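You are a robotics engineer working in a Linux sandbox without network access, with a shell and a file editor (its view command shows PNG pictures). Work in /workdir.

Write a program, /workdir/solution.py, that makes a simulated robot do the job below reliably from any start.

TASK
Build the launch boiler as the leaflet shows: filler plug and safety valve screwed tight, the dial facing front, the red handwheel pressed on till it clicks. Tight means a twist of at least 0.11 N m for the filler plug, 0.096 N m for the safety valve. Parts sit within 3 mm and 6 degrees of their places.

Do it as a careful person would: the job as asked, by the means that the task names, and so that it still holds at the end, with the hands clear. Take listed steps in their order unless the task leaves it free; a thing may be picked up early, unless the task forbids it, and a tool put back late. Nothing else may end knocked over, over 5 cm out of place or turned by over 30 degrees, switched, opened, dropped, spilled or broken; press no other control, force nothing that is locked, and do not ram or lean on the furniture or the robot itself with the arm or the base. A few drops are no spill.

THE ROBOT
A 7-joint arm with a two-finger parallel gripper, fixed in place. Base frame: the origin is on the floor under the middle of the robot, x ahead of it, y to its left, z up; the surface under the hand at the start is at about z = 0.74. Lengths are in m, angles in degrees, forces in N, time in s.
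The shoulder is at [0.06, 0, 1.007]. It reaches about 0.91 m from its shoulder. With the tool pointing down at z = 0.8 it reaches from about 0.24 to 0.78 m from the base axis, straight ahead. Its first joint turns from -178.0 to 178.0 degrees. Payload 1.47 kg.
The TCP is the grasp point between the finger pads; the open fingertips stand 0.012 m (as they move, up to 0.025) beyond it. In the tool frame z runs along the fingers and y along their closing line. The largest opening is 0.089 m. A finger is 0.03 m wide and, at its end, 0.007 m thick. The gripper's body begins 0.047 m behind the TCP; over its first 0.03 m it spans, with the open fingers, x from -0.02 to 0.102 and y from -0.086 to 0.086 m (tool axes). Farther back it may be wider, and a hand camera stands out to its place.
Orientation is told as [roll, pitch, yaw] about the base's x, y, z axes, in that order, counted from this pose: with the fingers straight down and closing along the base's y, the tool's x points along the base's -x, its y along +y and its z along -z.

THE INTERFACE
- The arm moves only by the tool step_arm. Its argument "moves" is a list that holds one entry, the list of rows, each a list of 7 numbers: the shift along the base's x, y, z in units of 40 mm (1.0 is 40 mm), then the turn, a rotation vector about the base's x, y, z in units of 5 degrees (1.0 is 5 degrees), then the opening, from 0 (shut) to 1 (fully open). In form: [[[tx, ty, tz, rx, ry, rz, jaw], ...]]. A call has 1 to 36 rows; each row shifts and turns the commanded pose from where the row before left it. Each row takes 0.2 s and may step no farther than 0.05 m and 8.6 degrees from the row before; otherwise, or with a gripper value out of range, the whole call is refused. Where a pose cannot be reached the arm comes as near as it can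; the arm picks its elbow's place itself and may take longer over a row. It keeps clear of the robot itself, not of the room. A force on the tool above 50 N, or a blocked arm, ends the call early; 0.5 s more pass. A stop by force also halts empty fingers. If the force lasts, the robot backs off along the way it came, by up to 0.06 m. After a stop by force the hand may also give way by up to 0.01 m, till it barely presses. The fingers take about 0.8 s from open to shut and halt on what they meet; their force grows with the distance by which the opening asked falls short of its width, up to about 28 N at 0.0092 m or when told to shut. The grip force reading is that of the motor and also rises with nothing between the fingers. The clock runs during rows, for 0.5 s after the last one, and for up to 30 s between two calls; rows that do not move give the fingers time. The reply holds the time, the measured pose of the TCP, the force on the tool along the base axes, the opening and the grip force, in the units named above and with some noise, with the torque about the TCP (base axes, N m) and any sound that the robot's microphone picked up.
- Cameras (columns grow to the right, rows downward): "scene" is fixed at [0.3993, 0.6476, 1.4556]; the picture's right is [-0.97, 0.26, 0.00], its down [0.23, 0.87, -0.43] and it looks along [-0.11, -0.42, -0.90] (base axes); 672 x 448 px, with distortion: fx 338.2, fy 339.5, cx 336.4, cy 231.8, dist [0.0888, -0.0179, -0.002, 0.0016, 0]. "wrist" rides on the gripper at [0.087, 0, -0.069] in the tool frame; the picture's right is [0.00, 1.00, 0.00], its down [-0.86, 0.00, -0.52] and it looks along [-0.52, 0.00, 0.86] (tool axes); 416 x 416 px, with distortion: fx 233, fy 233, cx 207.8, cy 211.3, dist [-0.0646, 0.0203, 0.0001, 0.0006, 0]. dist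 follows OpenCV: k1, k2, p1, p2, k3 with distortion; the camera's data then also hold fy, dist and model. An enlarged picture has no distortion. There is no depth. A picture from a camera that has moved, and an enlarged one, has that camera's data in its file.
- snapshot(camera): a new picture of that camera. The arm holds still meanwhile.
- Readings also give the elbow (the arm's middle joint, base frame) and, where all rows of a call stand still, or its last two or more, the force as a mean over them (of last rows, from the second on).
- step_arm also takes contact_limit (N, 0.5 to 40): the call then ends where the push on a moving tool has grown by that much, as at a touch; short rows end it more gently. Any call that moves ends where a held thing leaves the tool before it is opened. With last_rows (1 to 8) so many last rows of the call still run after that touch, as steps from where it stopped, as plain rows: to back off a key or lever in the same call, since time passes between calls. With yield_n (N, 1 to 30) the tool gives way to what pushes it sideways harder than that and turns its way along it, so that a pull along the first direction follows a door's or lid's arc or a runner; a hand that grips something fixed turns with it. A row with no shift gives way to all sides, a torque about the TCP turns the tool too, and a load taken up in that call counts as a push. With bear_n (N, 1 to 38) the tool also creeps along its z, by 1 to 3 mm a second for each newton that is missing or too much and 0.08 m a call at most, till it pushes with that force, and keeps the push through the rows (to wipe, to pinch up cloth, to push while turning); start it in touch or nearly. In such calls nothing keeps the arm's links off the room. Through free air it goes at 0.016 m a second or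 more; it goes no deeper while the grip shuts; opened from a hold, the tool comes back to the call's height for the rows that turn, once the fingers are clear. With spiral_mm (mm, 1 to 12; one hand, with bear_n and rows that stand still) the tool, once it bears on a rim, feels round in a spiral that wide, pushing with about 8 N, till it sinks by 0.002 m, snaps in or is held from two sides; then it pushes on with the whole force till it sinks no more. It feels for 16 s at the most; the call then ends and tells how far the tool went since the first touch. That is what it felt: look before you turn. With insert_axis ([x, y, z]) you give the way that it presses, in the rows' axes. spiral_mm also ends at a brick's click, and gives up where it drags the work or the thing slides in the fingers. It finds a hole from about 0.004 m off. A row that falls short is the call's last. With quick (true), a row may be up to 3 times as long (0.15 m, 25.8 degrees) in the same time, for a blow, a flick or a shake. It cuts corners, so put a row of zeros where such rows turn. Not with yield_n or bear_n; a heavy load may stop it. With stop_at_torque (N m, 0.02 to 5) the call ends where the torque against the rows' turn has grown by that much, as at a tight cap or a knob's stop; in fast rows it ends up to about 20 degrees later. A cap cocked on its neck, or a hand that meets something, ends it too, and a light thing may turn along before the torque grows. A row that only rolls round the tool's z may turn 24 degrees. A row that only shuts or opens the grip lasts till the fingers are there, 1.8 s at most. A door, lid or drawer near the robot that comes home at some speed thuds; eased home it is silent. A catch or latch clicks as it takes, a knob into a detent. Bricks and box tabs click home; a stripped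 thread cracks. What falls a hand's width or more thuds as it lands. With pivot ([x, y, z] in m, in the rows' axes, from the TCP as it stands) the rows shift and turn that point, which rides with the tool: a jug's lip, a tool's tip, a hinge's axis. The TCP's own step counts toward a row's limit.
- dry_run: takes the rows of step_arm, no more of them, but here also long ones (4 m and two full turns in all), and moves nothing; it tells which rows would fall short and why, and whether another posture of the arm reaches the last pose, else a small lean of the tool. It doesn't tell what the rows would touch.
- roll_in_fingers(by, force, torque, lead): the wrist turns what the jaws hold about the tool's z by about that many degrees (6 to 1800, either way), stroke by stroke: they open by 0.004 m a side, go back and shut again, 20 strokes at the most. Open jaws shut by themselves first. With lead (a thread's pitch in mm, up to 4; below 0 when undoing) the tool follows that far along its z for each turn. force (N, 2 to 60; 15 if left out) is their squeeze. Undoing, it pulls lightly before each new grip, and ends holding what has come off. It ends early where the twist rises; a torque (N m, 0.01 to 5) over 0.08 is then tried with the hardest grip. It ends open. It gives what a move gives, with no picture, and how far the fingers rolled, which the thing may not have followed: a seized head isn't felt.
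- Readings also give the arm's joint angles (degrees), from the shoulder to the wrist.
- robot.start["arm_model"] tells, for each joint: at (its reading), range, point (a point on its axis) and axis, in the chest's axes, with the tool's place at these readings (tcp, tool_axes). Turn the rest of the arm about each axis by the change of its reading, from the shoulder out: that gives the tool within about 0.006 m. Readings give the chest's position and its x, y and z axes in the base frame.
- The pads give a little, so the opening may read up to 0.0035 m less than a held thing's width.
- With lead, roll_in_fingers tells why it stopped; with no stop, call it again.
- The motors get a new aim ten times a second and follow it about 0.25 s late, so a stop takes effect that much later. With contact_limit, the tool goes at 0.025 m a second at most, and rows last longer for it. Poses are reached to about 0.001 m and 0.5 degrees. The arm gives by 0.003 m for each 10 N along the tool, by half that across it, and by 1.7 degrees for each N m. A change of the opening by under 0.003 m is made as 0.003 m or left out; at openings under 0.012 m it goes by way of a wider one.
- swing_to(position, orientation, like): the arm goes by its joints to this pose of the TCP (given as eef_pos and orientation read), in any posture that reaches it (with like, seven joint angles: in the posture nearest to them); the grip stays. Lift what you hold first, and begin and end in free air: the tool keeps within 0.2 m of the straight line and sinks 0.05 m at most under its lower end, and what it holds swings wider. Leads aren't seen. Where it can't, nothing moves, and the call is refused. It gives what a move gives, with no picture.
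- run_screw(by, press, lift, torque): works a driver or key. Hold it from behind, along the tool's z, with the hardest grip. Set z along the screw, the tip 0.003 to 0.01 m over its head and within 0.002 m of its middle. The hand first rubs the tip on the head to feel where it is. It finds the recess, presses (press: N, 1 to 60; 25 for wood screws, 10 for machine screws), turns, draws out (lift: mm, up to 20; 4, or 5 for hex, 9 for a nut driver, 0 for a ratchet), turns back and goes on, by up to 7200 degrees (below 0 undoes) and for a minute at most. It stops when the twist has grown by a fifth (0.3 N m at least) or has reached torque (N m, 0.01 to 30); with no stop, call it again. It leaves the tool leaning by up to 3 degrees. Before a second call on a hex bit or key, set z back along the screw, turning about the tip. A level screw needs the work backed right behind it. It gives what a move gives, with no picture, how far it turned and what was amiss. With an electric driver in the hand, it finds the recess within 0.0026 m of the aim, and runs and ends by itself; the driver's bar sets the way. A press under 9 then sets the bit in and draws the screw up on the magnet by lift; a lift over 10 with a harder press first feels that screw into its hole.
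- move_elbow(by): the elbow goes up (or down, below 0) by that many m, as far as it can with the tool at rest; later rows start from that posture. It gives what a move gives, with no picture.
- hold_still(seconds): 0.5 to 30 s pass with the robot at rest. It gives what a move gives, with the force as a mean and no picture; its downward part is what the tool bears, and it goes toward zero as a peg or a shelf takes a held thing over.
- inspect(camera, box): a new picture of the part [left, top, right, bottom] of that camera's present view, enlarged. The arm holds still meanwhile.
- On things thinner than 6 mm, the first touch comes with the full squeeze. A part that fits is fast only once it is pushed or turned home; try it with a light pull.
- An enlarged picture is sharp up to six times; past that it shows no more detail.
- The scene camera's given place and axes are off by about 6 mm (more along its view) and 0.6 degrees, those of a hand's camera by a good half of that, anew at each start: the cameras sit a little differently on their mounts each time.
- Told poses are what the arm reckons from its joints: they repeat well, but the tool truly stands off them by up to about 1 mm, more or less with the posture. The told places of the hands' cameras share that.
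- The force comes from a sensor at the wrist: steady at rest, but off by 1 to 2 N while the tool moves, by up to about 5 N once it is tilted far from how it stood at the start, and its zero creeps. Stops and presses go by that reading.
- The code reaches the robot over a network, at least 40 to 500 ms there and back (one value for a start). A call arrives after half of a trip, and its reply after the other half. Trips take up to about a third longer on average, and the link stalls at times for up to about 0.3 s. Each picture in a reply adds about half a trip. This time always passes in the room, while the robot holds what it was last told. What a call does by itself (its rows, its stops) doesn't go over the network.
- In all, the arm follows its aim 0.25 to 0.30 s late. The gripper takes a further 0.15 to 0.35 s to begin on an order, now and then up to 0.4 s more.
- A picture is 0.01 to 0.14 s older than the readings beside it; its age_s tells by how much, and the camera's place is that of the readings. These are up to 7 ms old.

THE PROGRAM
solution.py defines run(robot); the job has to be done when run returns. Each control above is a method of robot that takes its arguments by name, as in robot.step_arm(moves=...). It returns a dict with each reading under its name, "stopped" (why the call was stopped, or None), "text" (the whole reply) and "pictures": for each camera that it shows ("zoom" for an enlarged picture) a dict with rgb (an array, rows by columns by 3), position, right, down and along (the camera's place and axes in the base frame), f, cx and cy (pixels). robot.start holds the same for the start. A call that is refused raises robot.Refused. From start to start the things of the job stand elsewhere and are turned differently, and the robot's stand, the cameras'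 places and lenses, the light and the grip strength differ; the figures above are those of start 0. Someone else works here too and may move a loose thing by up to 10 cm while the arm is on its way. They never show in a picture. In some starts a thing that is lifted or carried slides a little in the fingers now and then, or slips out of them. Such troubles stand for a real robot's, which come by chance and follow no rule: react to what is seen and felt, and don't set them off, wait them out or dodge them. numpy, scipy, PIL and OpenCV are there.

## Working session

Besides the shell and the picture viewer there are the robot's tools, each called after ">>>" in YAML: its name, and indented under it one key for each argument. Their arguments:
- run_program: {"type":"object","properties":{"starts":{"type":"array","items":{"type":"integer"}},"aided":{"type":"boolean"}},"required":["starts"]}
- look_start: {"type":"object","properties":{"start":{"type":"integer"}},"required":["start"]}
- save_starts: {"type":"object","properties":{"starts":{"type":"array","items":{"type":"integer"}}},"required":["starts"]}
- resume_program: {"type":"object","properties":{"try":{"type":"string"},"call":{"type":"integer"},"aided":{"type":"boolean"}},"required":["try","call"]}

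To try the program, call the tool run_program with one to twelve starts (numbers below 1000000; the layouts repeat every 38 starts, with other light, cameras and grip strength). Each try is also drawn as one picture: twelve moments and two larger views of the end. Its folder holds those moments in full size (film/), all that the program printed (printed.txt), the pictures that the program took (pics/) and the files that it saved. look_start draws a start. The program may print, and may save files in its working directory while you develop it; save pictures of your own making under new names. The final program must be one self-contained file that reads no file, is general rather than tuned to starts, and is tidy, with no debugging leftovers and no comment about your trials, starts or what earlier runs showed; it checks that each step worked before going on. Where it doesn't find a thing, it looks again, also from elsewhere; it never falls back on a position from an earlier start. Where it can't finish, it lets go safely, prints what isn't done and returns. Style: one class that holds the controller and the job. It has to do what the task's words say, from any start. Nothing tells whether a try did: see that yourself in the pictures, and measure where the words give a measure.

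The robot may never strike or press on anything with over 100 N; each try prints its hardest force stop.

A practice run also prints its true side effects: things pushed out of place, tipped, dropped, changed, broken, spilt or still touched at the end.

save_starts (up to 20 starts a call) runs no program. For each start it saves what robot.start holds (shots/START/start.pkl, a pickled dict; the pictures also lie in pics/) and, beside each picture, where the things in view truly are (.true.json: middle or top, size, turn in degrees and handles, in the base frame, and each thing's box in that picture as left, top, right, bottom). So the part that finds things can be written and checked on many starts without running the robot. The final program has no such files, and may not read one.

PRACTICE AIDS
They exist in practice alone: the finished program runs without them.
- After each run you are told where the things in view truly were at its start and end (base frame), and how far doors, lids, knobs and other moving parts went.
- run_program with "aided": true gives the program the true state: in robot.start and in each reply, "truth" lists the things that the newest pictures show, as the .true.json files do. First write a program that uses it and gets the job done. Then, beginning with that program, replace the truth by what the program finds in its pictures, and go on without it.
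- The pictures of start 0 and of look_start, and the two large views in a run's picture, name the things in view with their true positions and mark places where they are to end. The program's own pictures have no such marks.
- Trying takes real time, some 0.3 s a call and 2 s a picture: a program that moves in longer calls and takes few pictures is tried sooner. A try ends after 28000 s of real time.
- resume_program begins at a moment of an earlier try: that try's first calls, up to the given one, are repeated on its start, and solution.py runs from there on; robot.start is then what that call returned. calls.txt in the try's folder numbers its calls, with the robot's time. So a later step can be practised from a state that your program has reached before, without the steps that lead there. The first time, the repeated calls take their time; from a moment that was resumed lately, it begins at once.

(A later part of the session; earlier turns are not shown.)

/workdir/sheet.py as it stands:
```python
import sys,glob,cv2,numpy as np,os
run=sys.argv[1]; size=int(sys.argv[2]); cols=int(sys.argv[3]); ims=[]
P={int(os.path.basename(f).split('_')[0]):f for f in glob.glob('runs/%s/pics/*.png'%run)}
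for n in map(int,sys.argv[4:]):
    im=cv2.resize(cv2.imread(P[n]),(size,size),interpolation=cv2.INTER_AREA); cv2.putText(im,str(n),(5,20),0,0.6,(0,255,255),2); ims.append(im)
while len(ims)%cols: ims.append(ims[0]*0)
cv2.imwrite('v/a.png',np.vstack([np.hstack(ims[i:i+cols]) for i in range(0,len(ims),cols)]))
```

View /workdir/runs/031_start251/film.png

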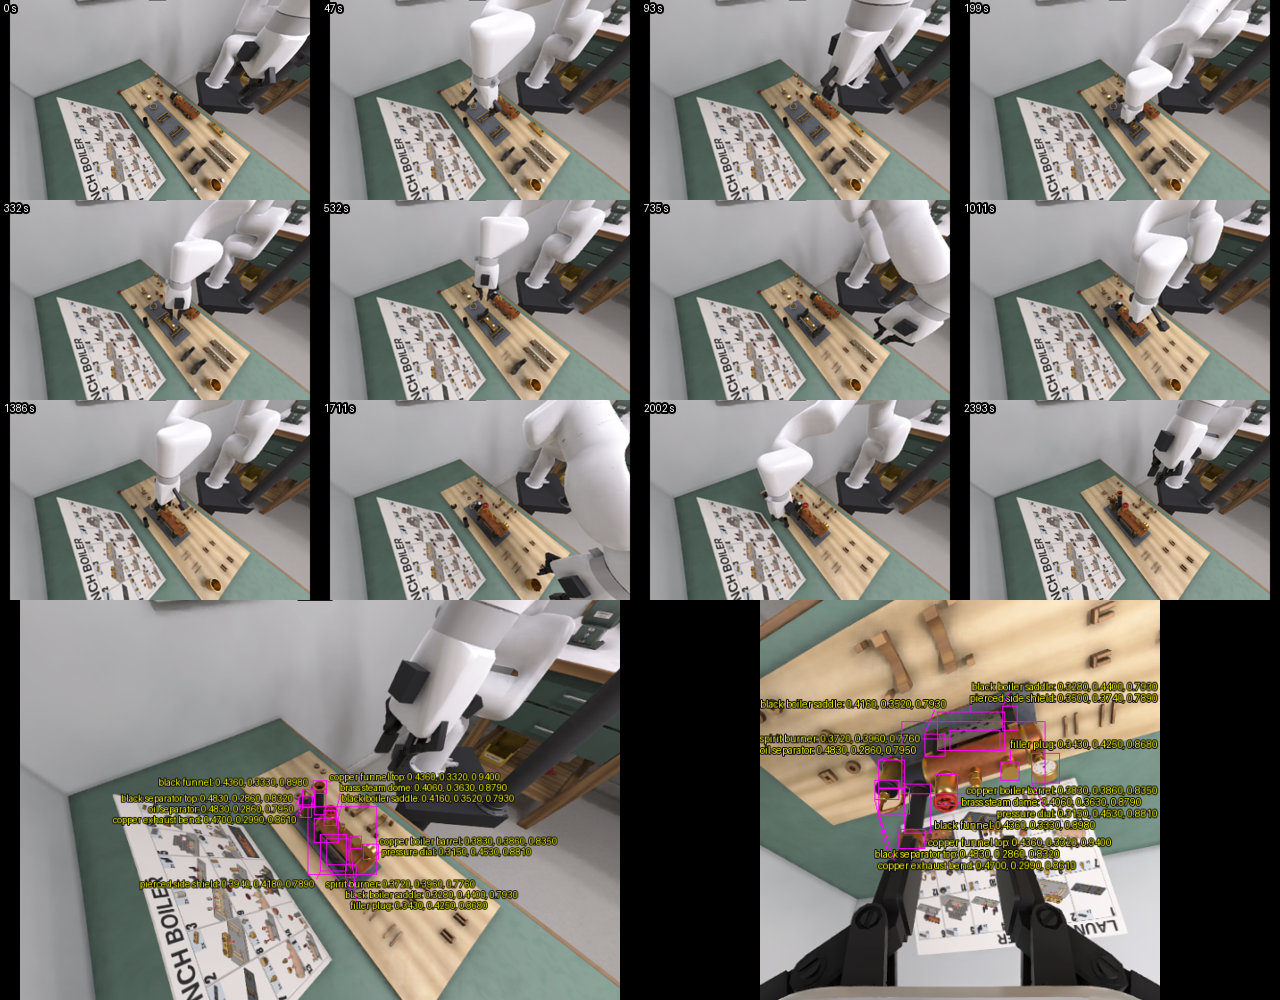

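View /workdir/runs/031_start248/film.png

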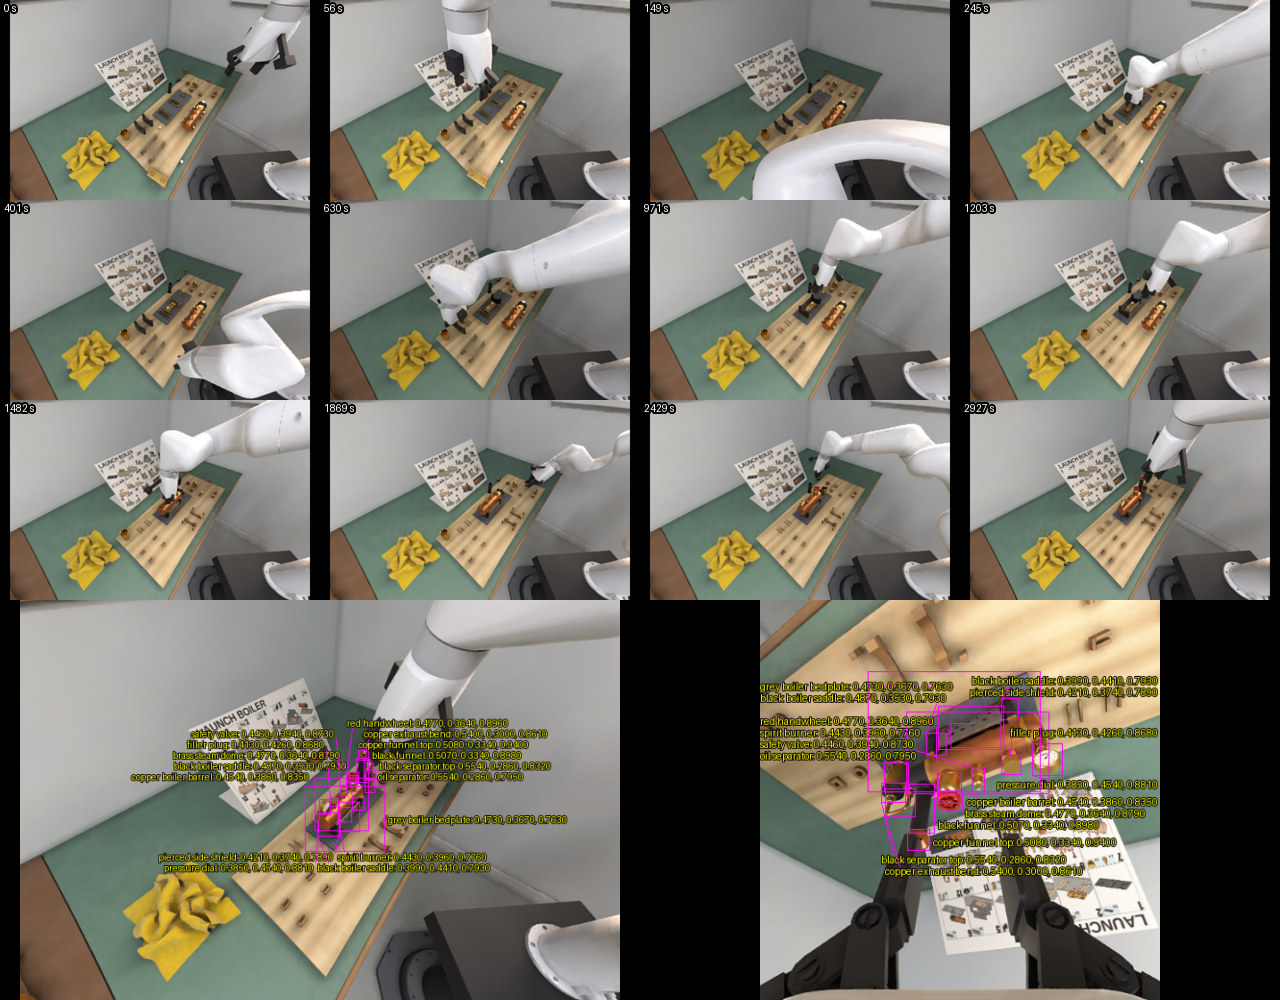

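View /workdir/runs/031_start254/film.png

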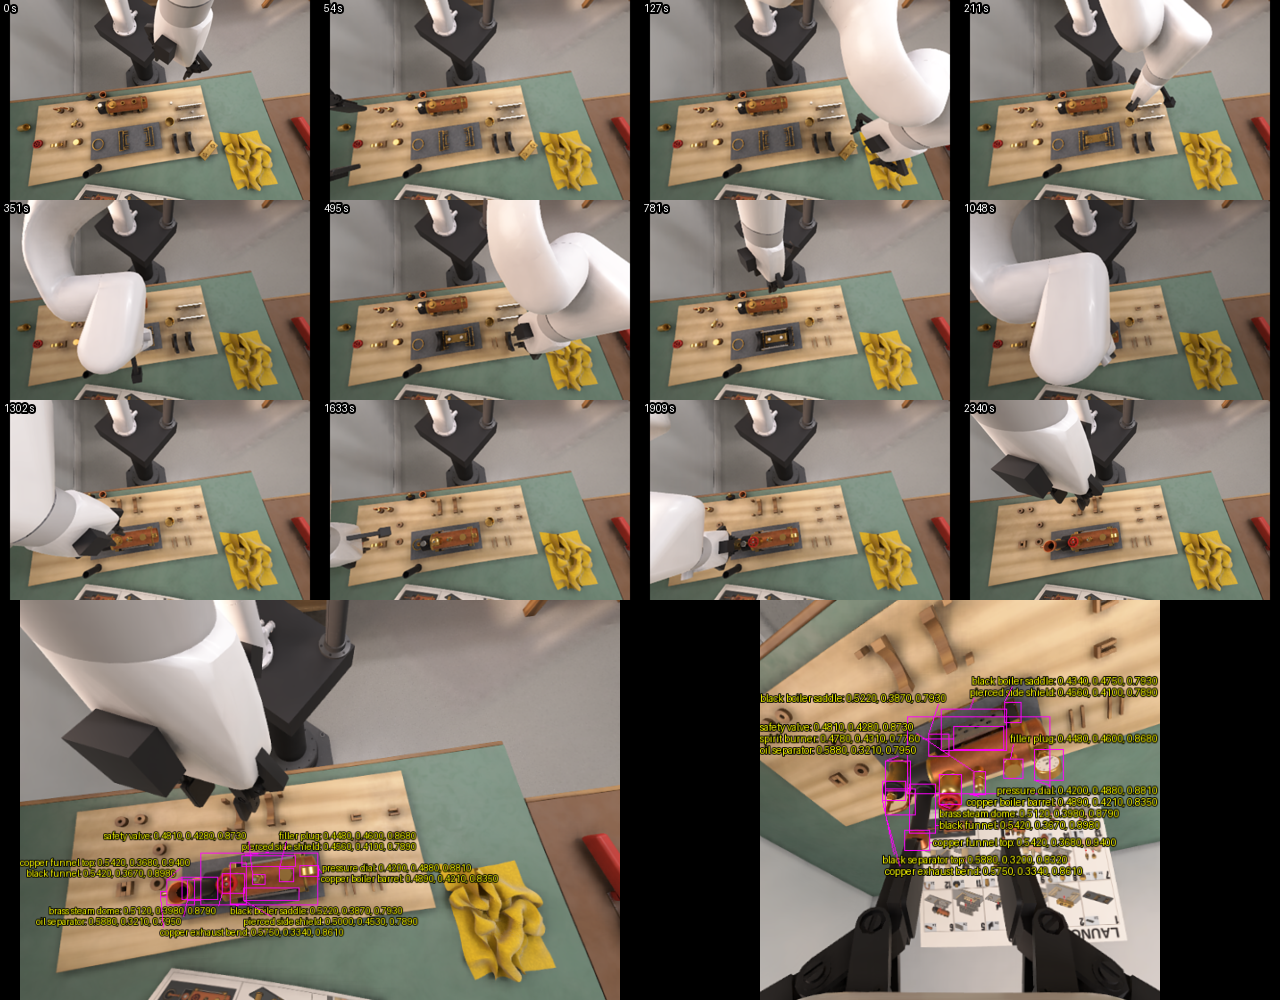

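View /workdir/runs/031_start260/film.png

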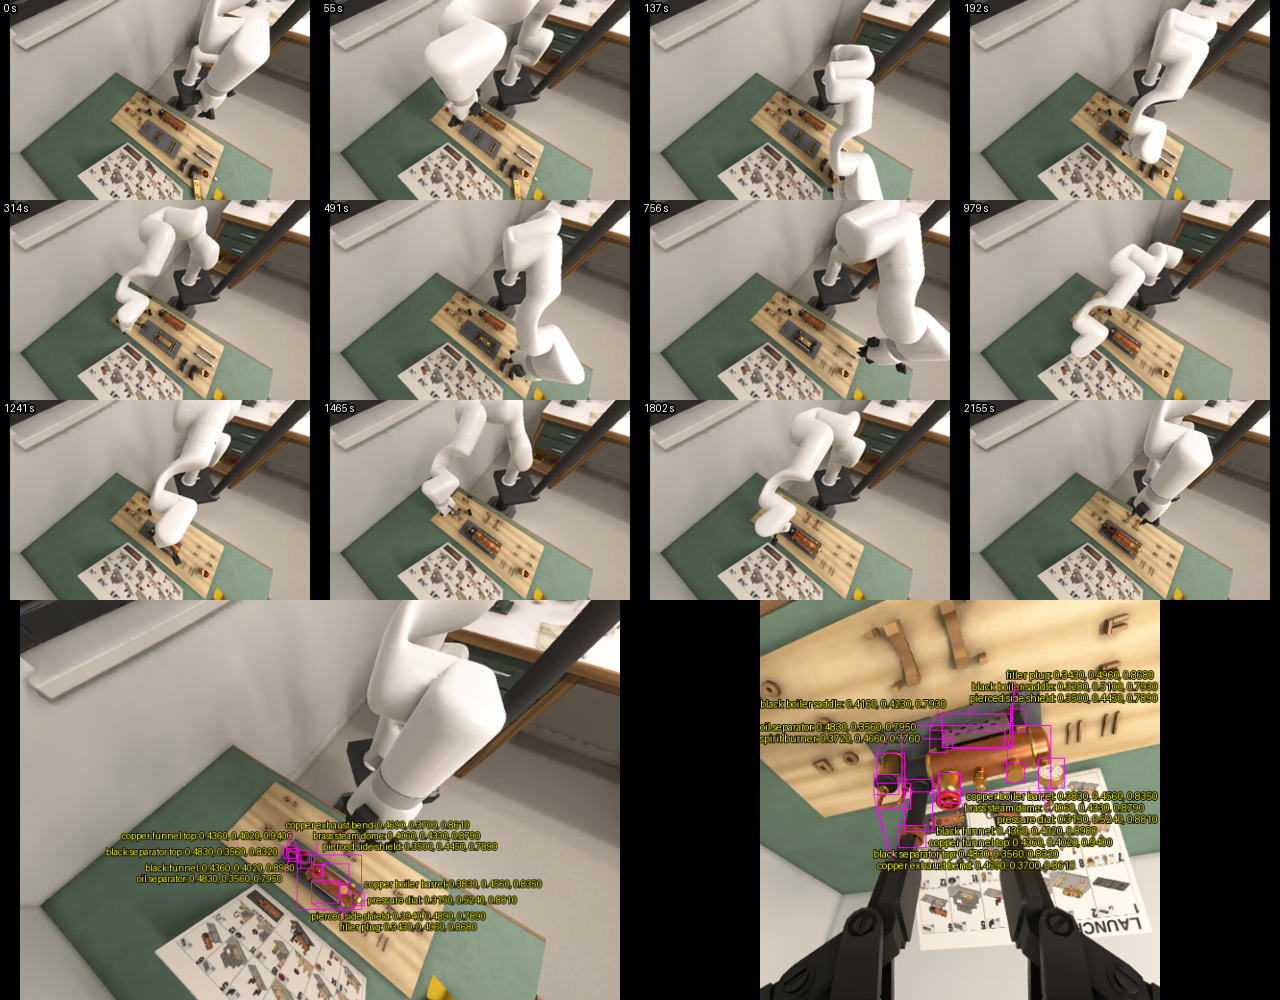

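View /workdir/runs/031_start269/film.png

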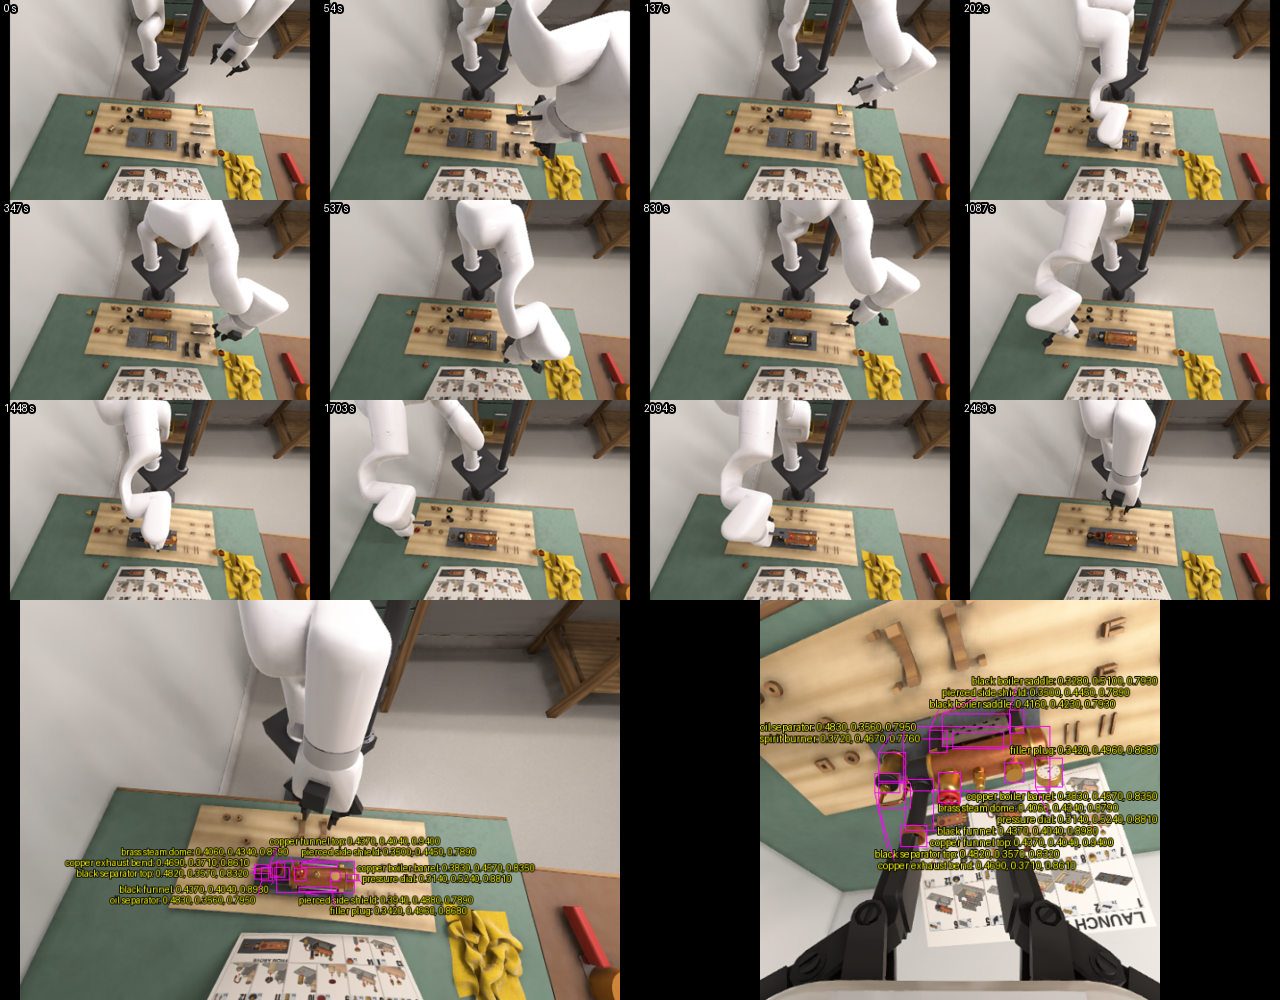

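```bash
cd /workdir && python3 - <<'E'
import cv2,numpy as np,glob
fs=sorted(glob.glob('runs/031_start248/film/*.png'))
print(fs)
im=cv2.imread(fs[7]); print(im.shape)
E
grep -n -i -E "snapshot|inspect" runs/031_start248/calls.txt | awk 'NR%12==0' | head -50; ls runs/031_start248/pics | wc -l; ls runs/031_start248/pics | head -5
```

```text
['runs/031_start248/film/00_0s.png', 'runs/031_start248/film/01_56s.png', 'runs/031_start248/film/02_149s.png', 'runs/031_start248/film/03_245s.png', 'runs/031_start248/film/04_401s.png', 'runs/031_start248/film/05_630s.png', 'runs/031_start248/film/06_971s.png', 'runs/031_start248/film/07_1203s.png', 'runs/031_start248/film/08_1482s.png', 'runs/031_start248/film/09_1869s.png', 'runs/031_start248/film/10_2429s.png', 'runs/031_start248/film/11_2927s.png']
(400, 640, 3)
24:24 39.5 s inspect
42:42 65.5 s inspect
59:59 89.1 s inspect
73:73 101.4 s inspect
95:95 180.8 s inspect
189:189 378.7 s inspect
244:244 499.5 s inspect
301:301 630.9 s inspect
371:371 774.8 s inspect
391:391 817.8 s inspect
462:462 975.3 s inspect
495:495 1060.5 s inspect
515:515 1098.1 s inspect
588:588 1278.4 s inspect
676:676 1477.1 s inspect
754:754 1787.0 s inspect
842:842 2004.8 s inspect
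902:902 2122.7 s inspect
977:977 2294.2 s inspect
1044:1044 2440.9 s inspect
1124:1124 2587.9 s inspect
1180:1180 2713.1 s inspect
1257:1257 2876.5 s inspect
1271:1271 2889.2 s inspect
1286:1286 2914.0 s inspect
620
000_scene.json
000_scene.png
000_wrist.json
000_wrist.png
001_zoom.json
```

```bash
cd /workdir && python3 -m py_compile solution.py && grep -n -E "^class |^def run|open\(|imwrite|pickle|np\.load|np\.save|truth|DEV|time\.sleep" solution.py; grep -n -i -E "#.*(start [0-9]|trial|earlier run|try [0-9])" solution.py; sed -n 1,30p solution.py; tail -n 8 solution.py
```

```text
1221:class Setback(Exception):
1225:class BoilerBuilder:
2327:def run(robot):
"""Builds the launch boiler of the leaflet.

Every part has a small solid model. Poses are found by fitting the models' edges to pictures
of the hand camera, grips are chosen by testing the hand against the models, and each part is
looked at before it is taken, while it is held and after it is set in.
Lengths are in mm and angles in degrees; poses are 4 x 4 matrices.
"""
from collections import Counter
from functools import lru_cache
from itertools import islice, product
from types import SimpleNamespace

import cv2
import numpy as np
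from scipy.spatial import cKDTree
from scipy.spatial.transform import Rotation
from scipy.special import expit

X, Y, Z = np.eye(3)
CORNERS = np.array(list(np.ndindex(2, 2, 2)), bool)


# ------------------------------------------------------------------ poses

def unit(v):
    v = np.asarray(v, float)
    return v / np.maximum(np.linalg.norm(v, axis=-1, keepdims=True), 1e-12)


def pose(position=(0, 0, 0), rotation=None):
def run(robot):
    builder = BoilerBuilder(robot)
    try:
        builder.build()
    except (Setback, robot.Refused) as reason:
        print(reason)
    finally:
        builder.finish()
```

```bash
cd /workdir && python3 - <<'E'
import re,os,glob,cv2,numpy as np
calls=[l.split() for l in open('runs/031_start248/calls.txt')]
print(calls[:3])
P=sorted({int(os.path.basename(f).split('_')[0]) for f in glob.glob('runs/031_start248/pics/*.png')})
print(len(P),P[-1])
n=0
for c in calls:
    if len(c)>3 and c[3] in('inspect','snapshot'):
        n+=1
        if 1180<float(c[1])<1420: print(n,c)
E
```

```text
[['1', '0.3', 's', 'inspect'], ['2', '2.2', 's', 'dry_run'], ['3', '9.8', 's', 'step_arm']]
309 1366
161 ['560', '1203.5', 's', 'inspect']
162 ['561', '1204.2', 's', 'inspect']
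163 ['564', '1209.3', 's', 'inspect']
164 ['565', '1210.0', 's', 'inspect']
165 ['570', '1226.9', 's', 'inspect']
166 ['576', '1252.1', 's', 'inspect']
167 ['587', '1276.3', 's', 'inspect']
168 ['588', '1278.4', 's', 'inspect']
169 ['615', '1332.1', 's', 'inspect']
170 ['616', '1333.0', 's', 'inspect']
171 ['619', '1339.1', 's', 'inspect']
172 ['620', '1339.9', 's', 'inspect']
173 ['624', '1354.0', 's', 'inspect']
174 ['629', '1375.9', 's', 'inspect']
175 ['646', '1413.1', 's', 'inspect']
176 ['647', '1414.0', 's', 'inspect']
```

```bash
cd /workdir && python3 sheet.py 031_start248 400 3 560 561 564 565 615 616 619 620 646
```

```text
Traceback (most recent call last):
  File "/workdir/sheet.py", line 5, in <module>
    im=cv2.resize(cv2.imread(P[n]),(size,size),interpolation=cv2.INTER_AREA); cv2.putText(im,str(n),(5,20),0,0.6,(0,255,255),2); ims.append(im)
                             ~^^^
KeyError: 564
```

View /workdir/v/a.png

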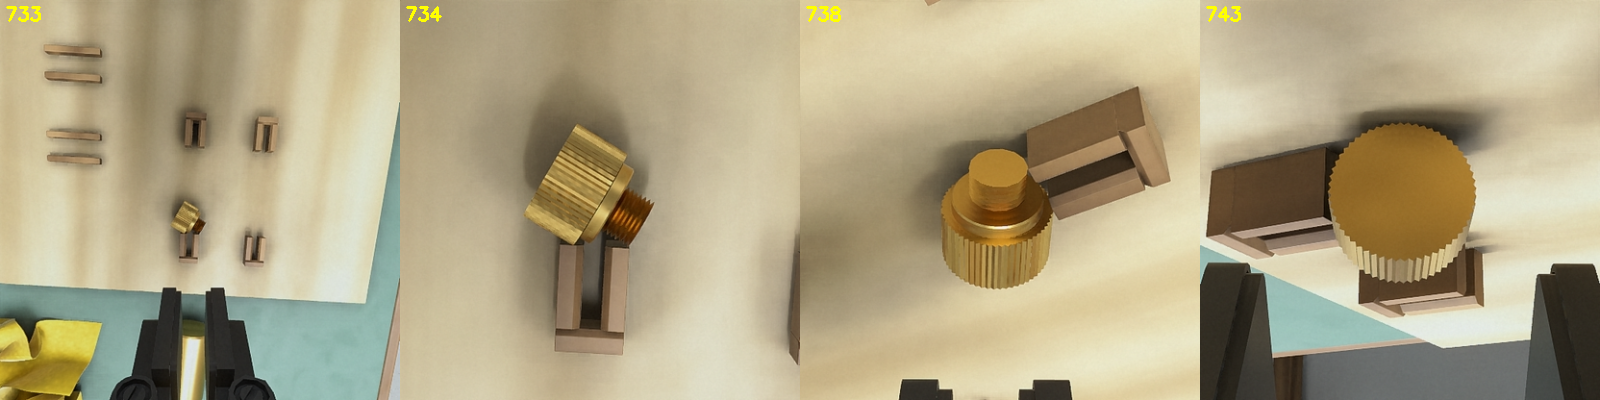

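```bash
cd /workdir && N=$(ls runs/031_start248/pics/*.png | xargs -n1 basename | cut -d_ -f1 | sort -n -u | awk '$1>=535 && $1<=660' | tr '\n' ' '); echo $N; python3 sheet.py 031_start248 300 5 $N
```

```text
535 536 537 538 539 540 541 545 546 547 548 554 555 556 557 560 561 562 563 566 567 573 579 593 594 614 615 618 619 624 630 642 643
```

View /workdir/v/a.png

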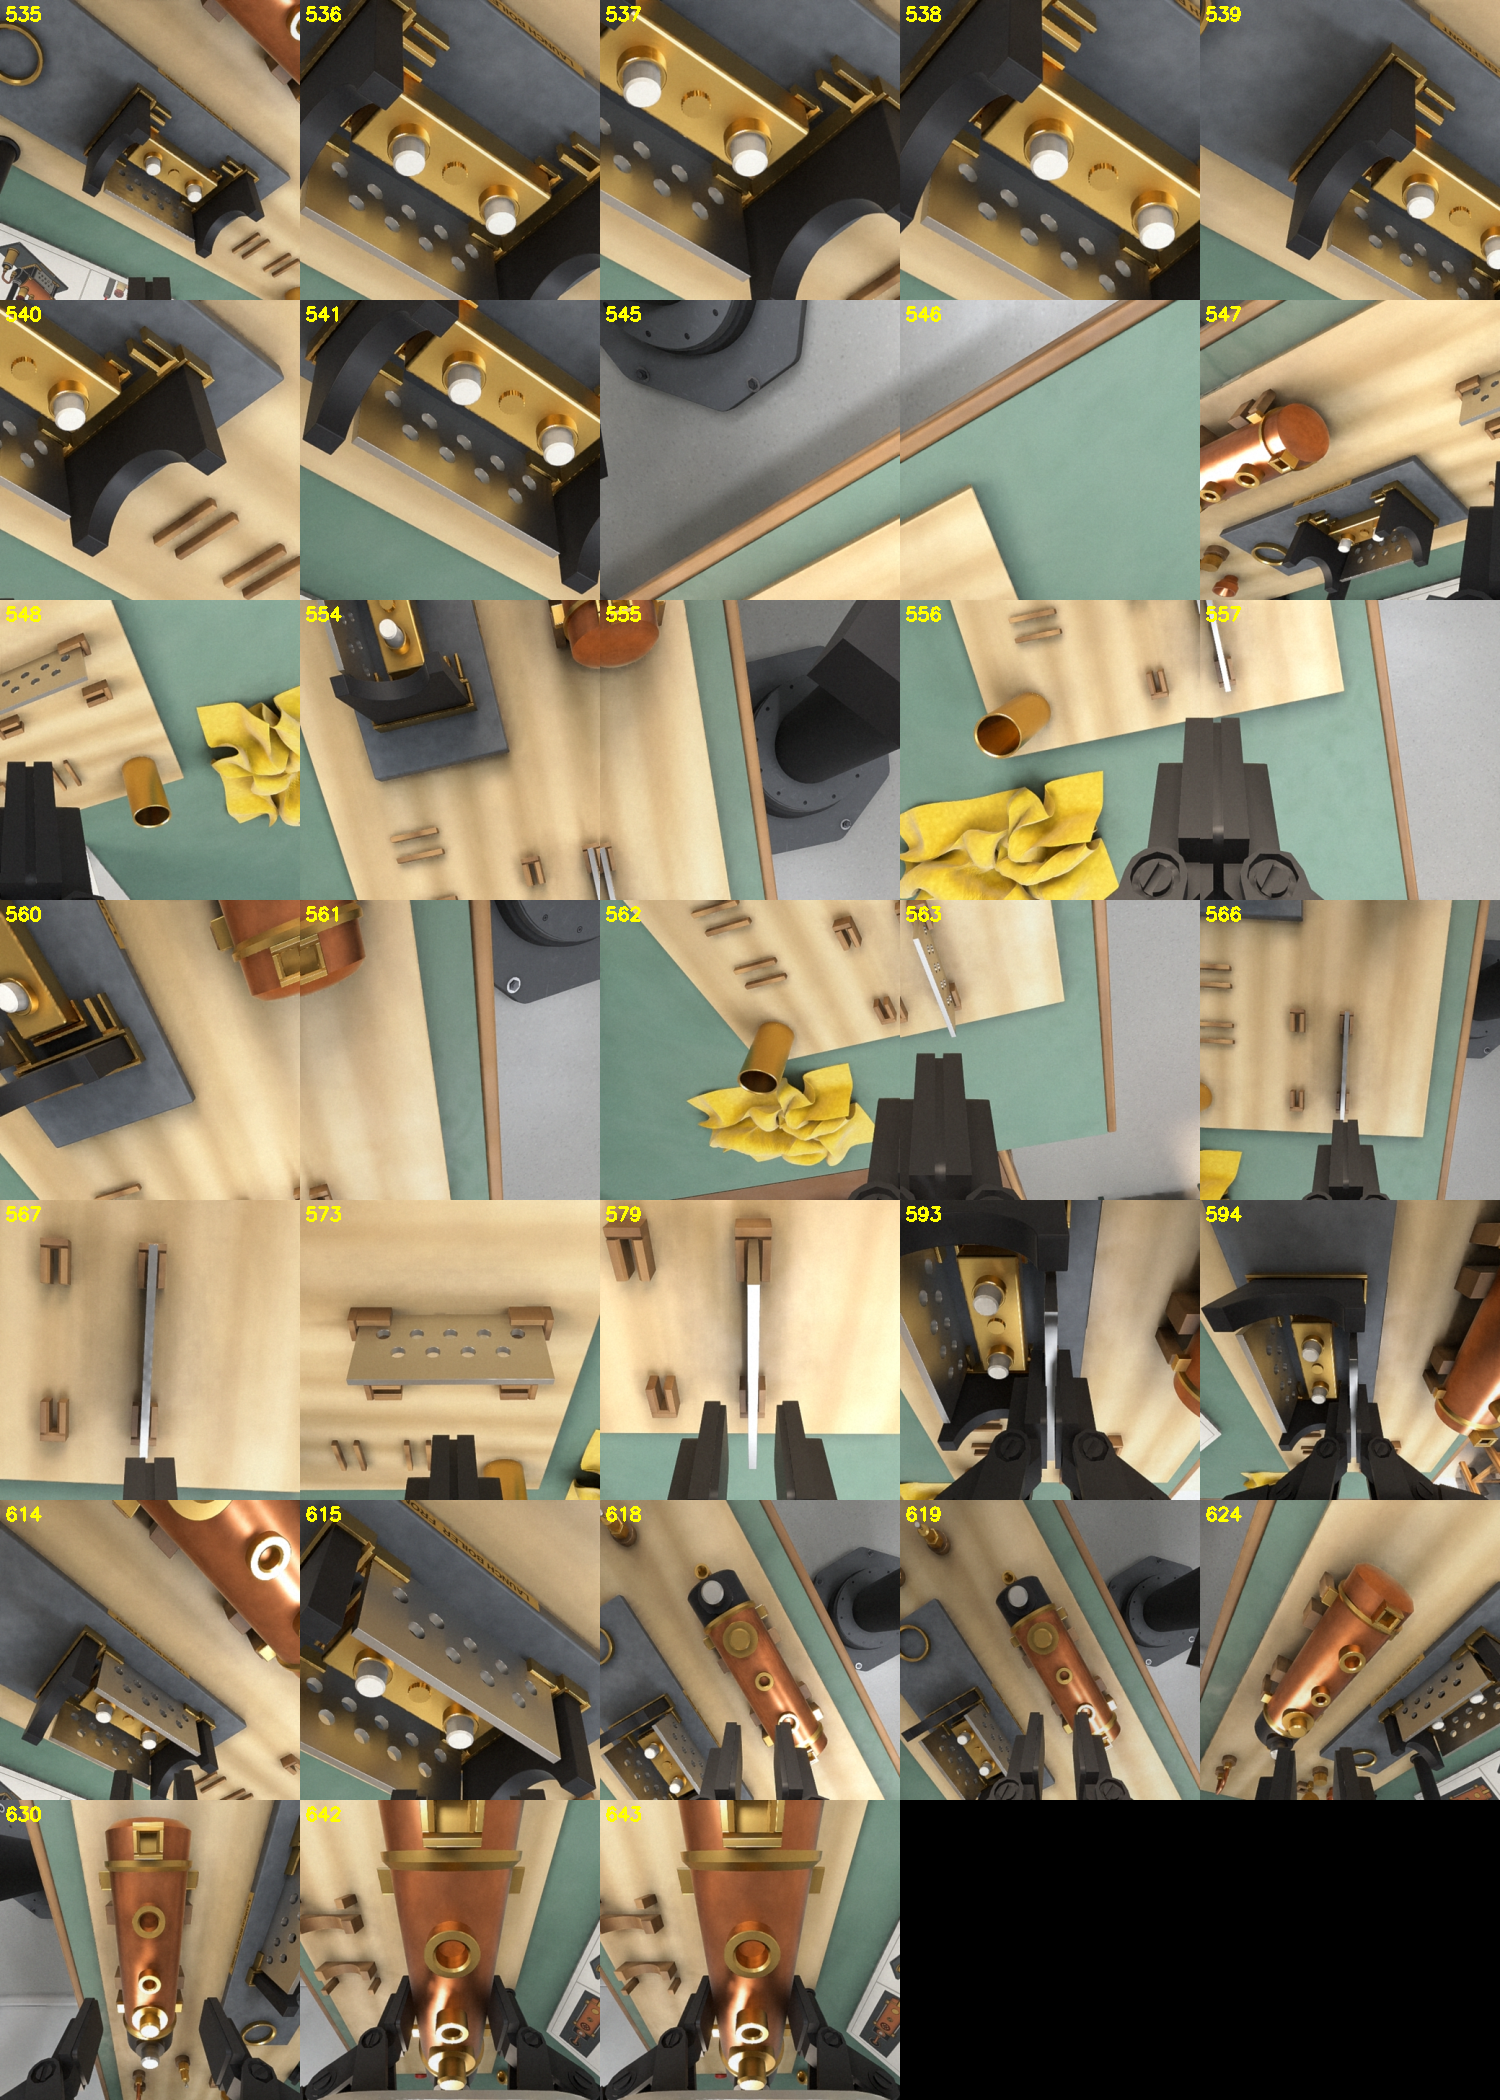

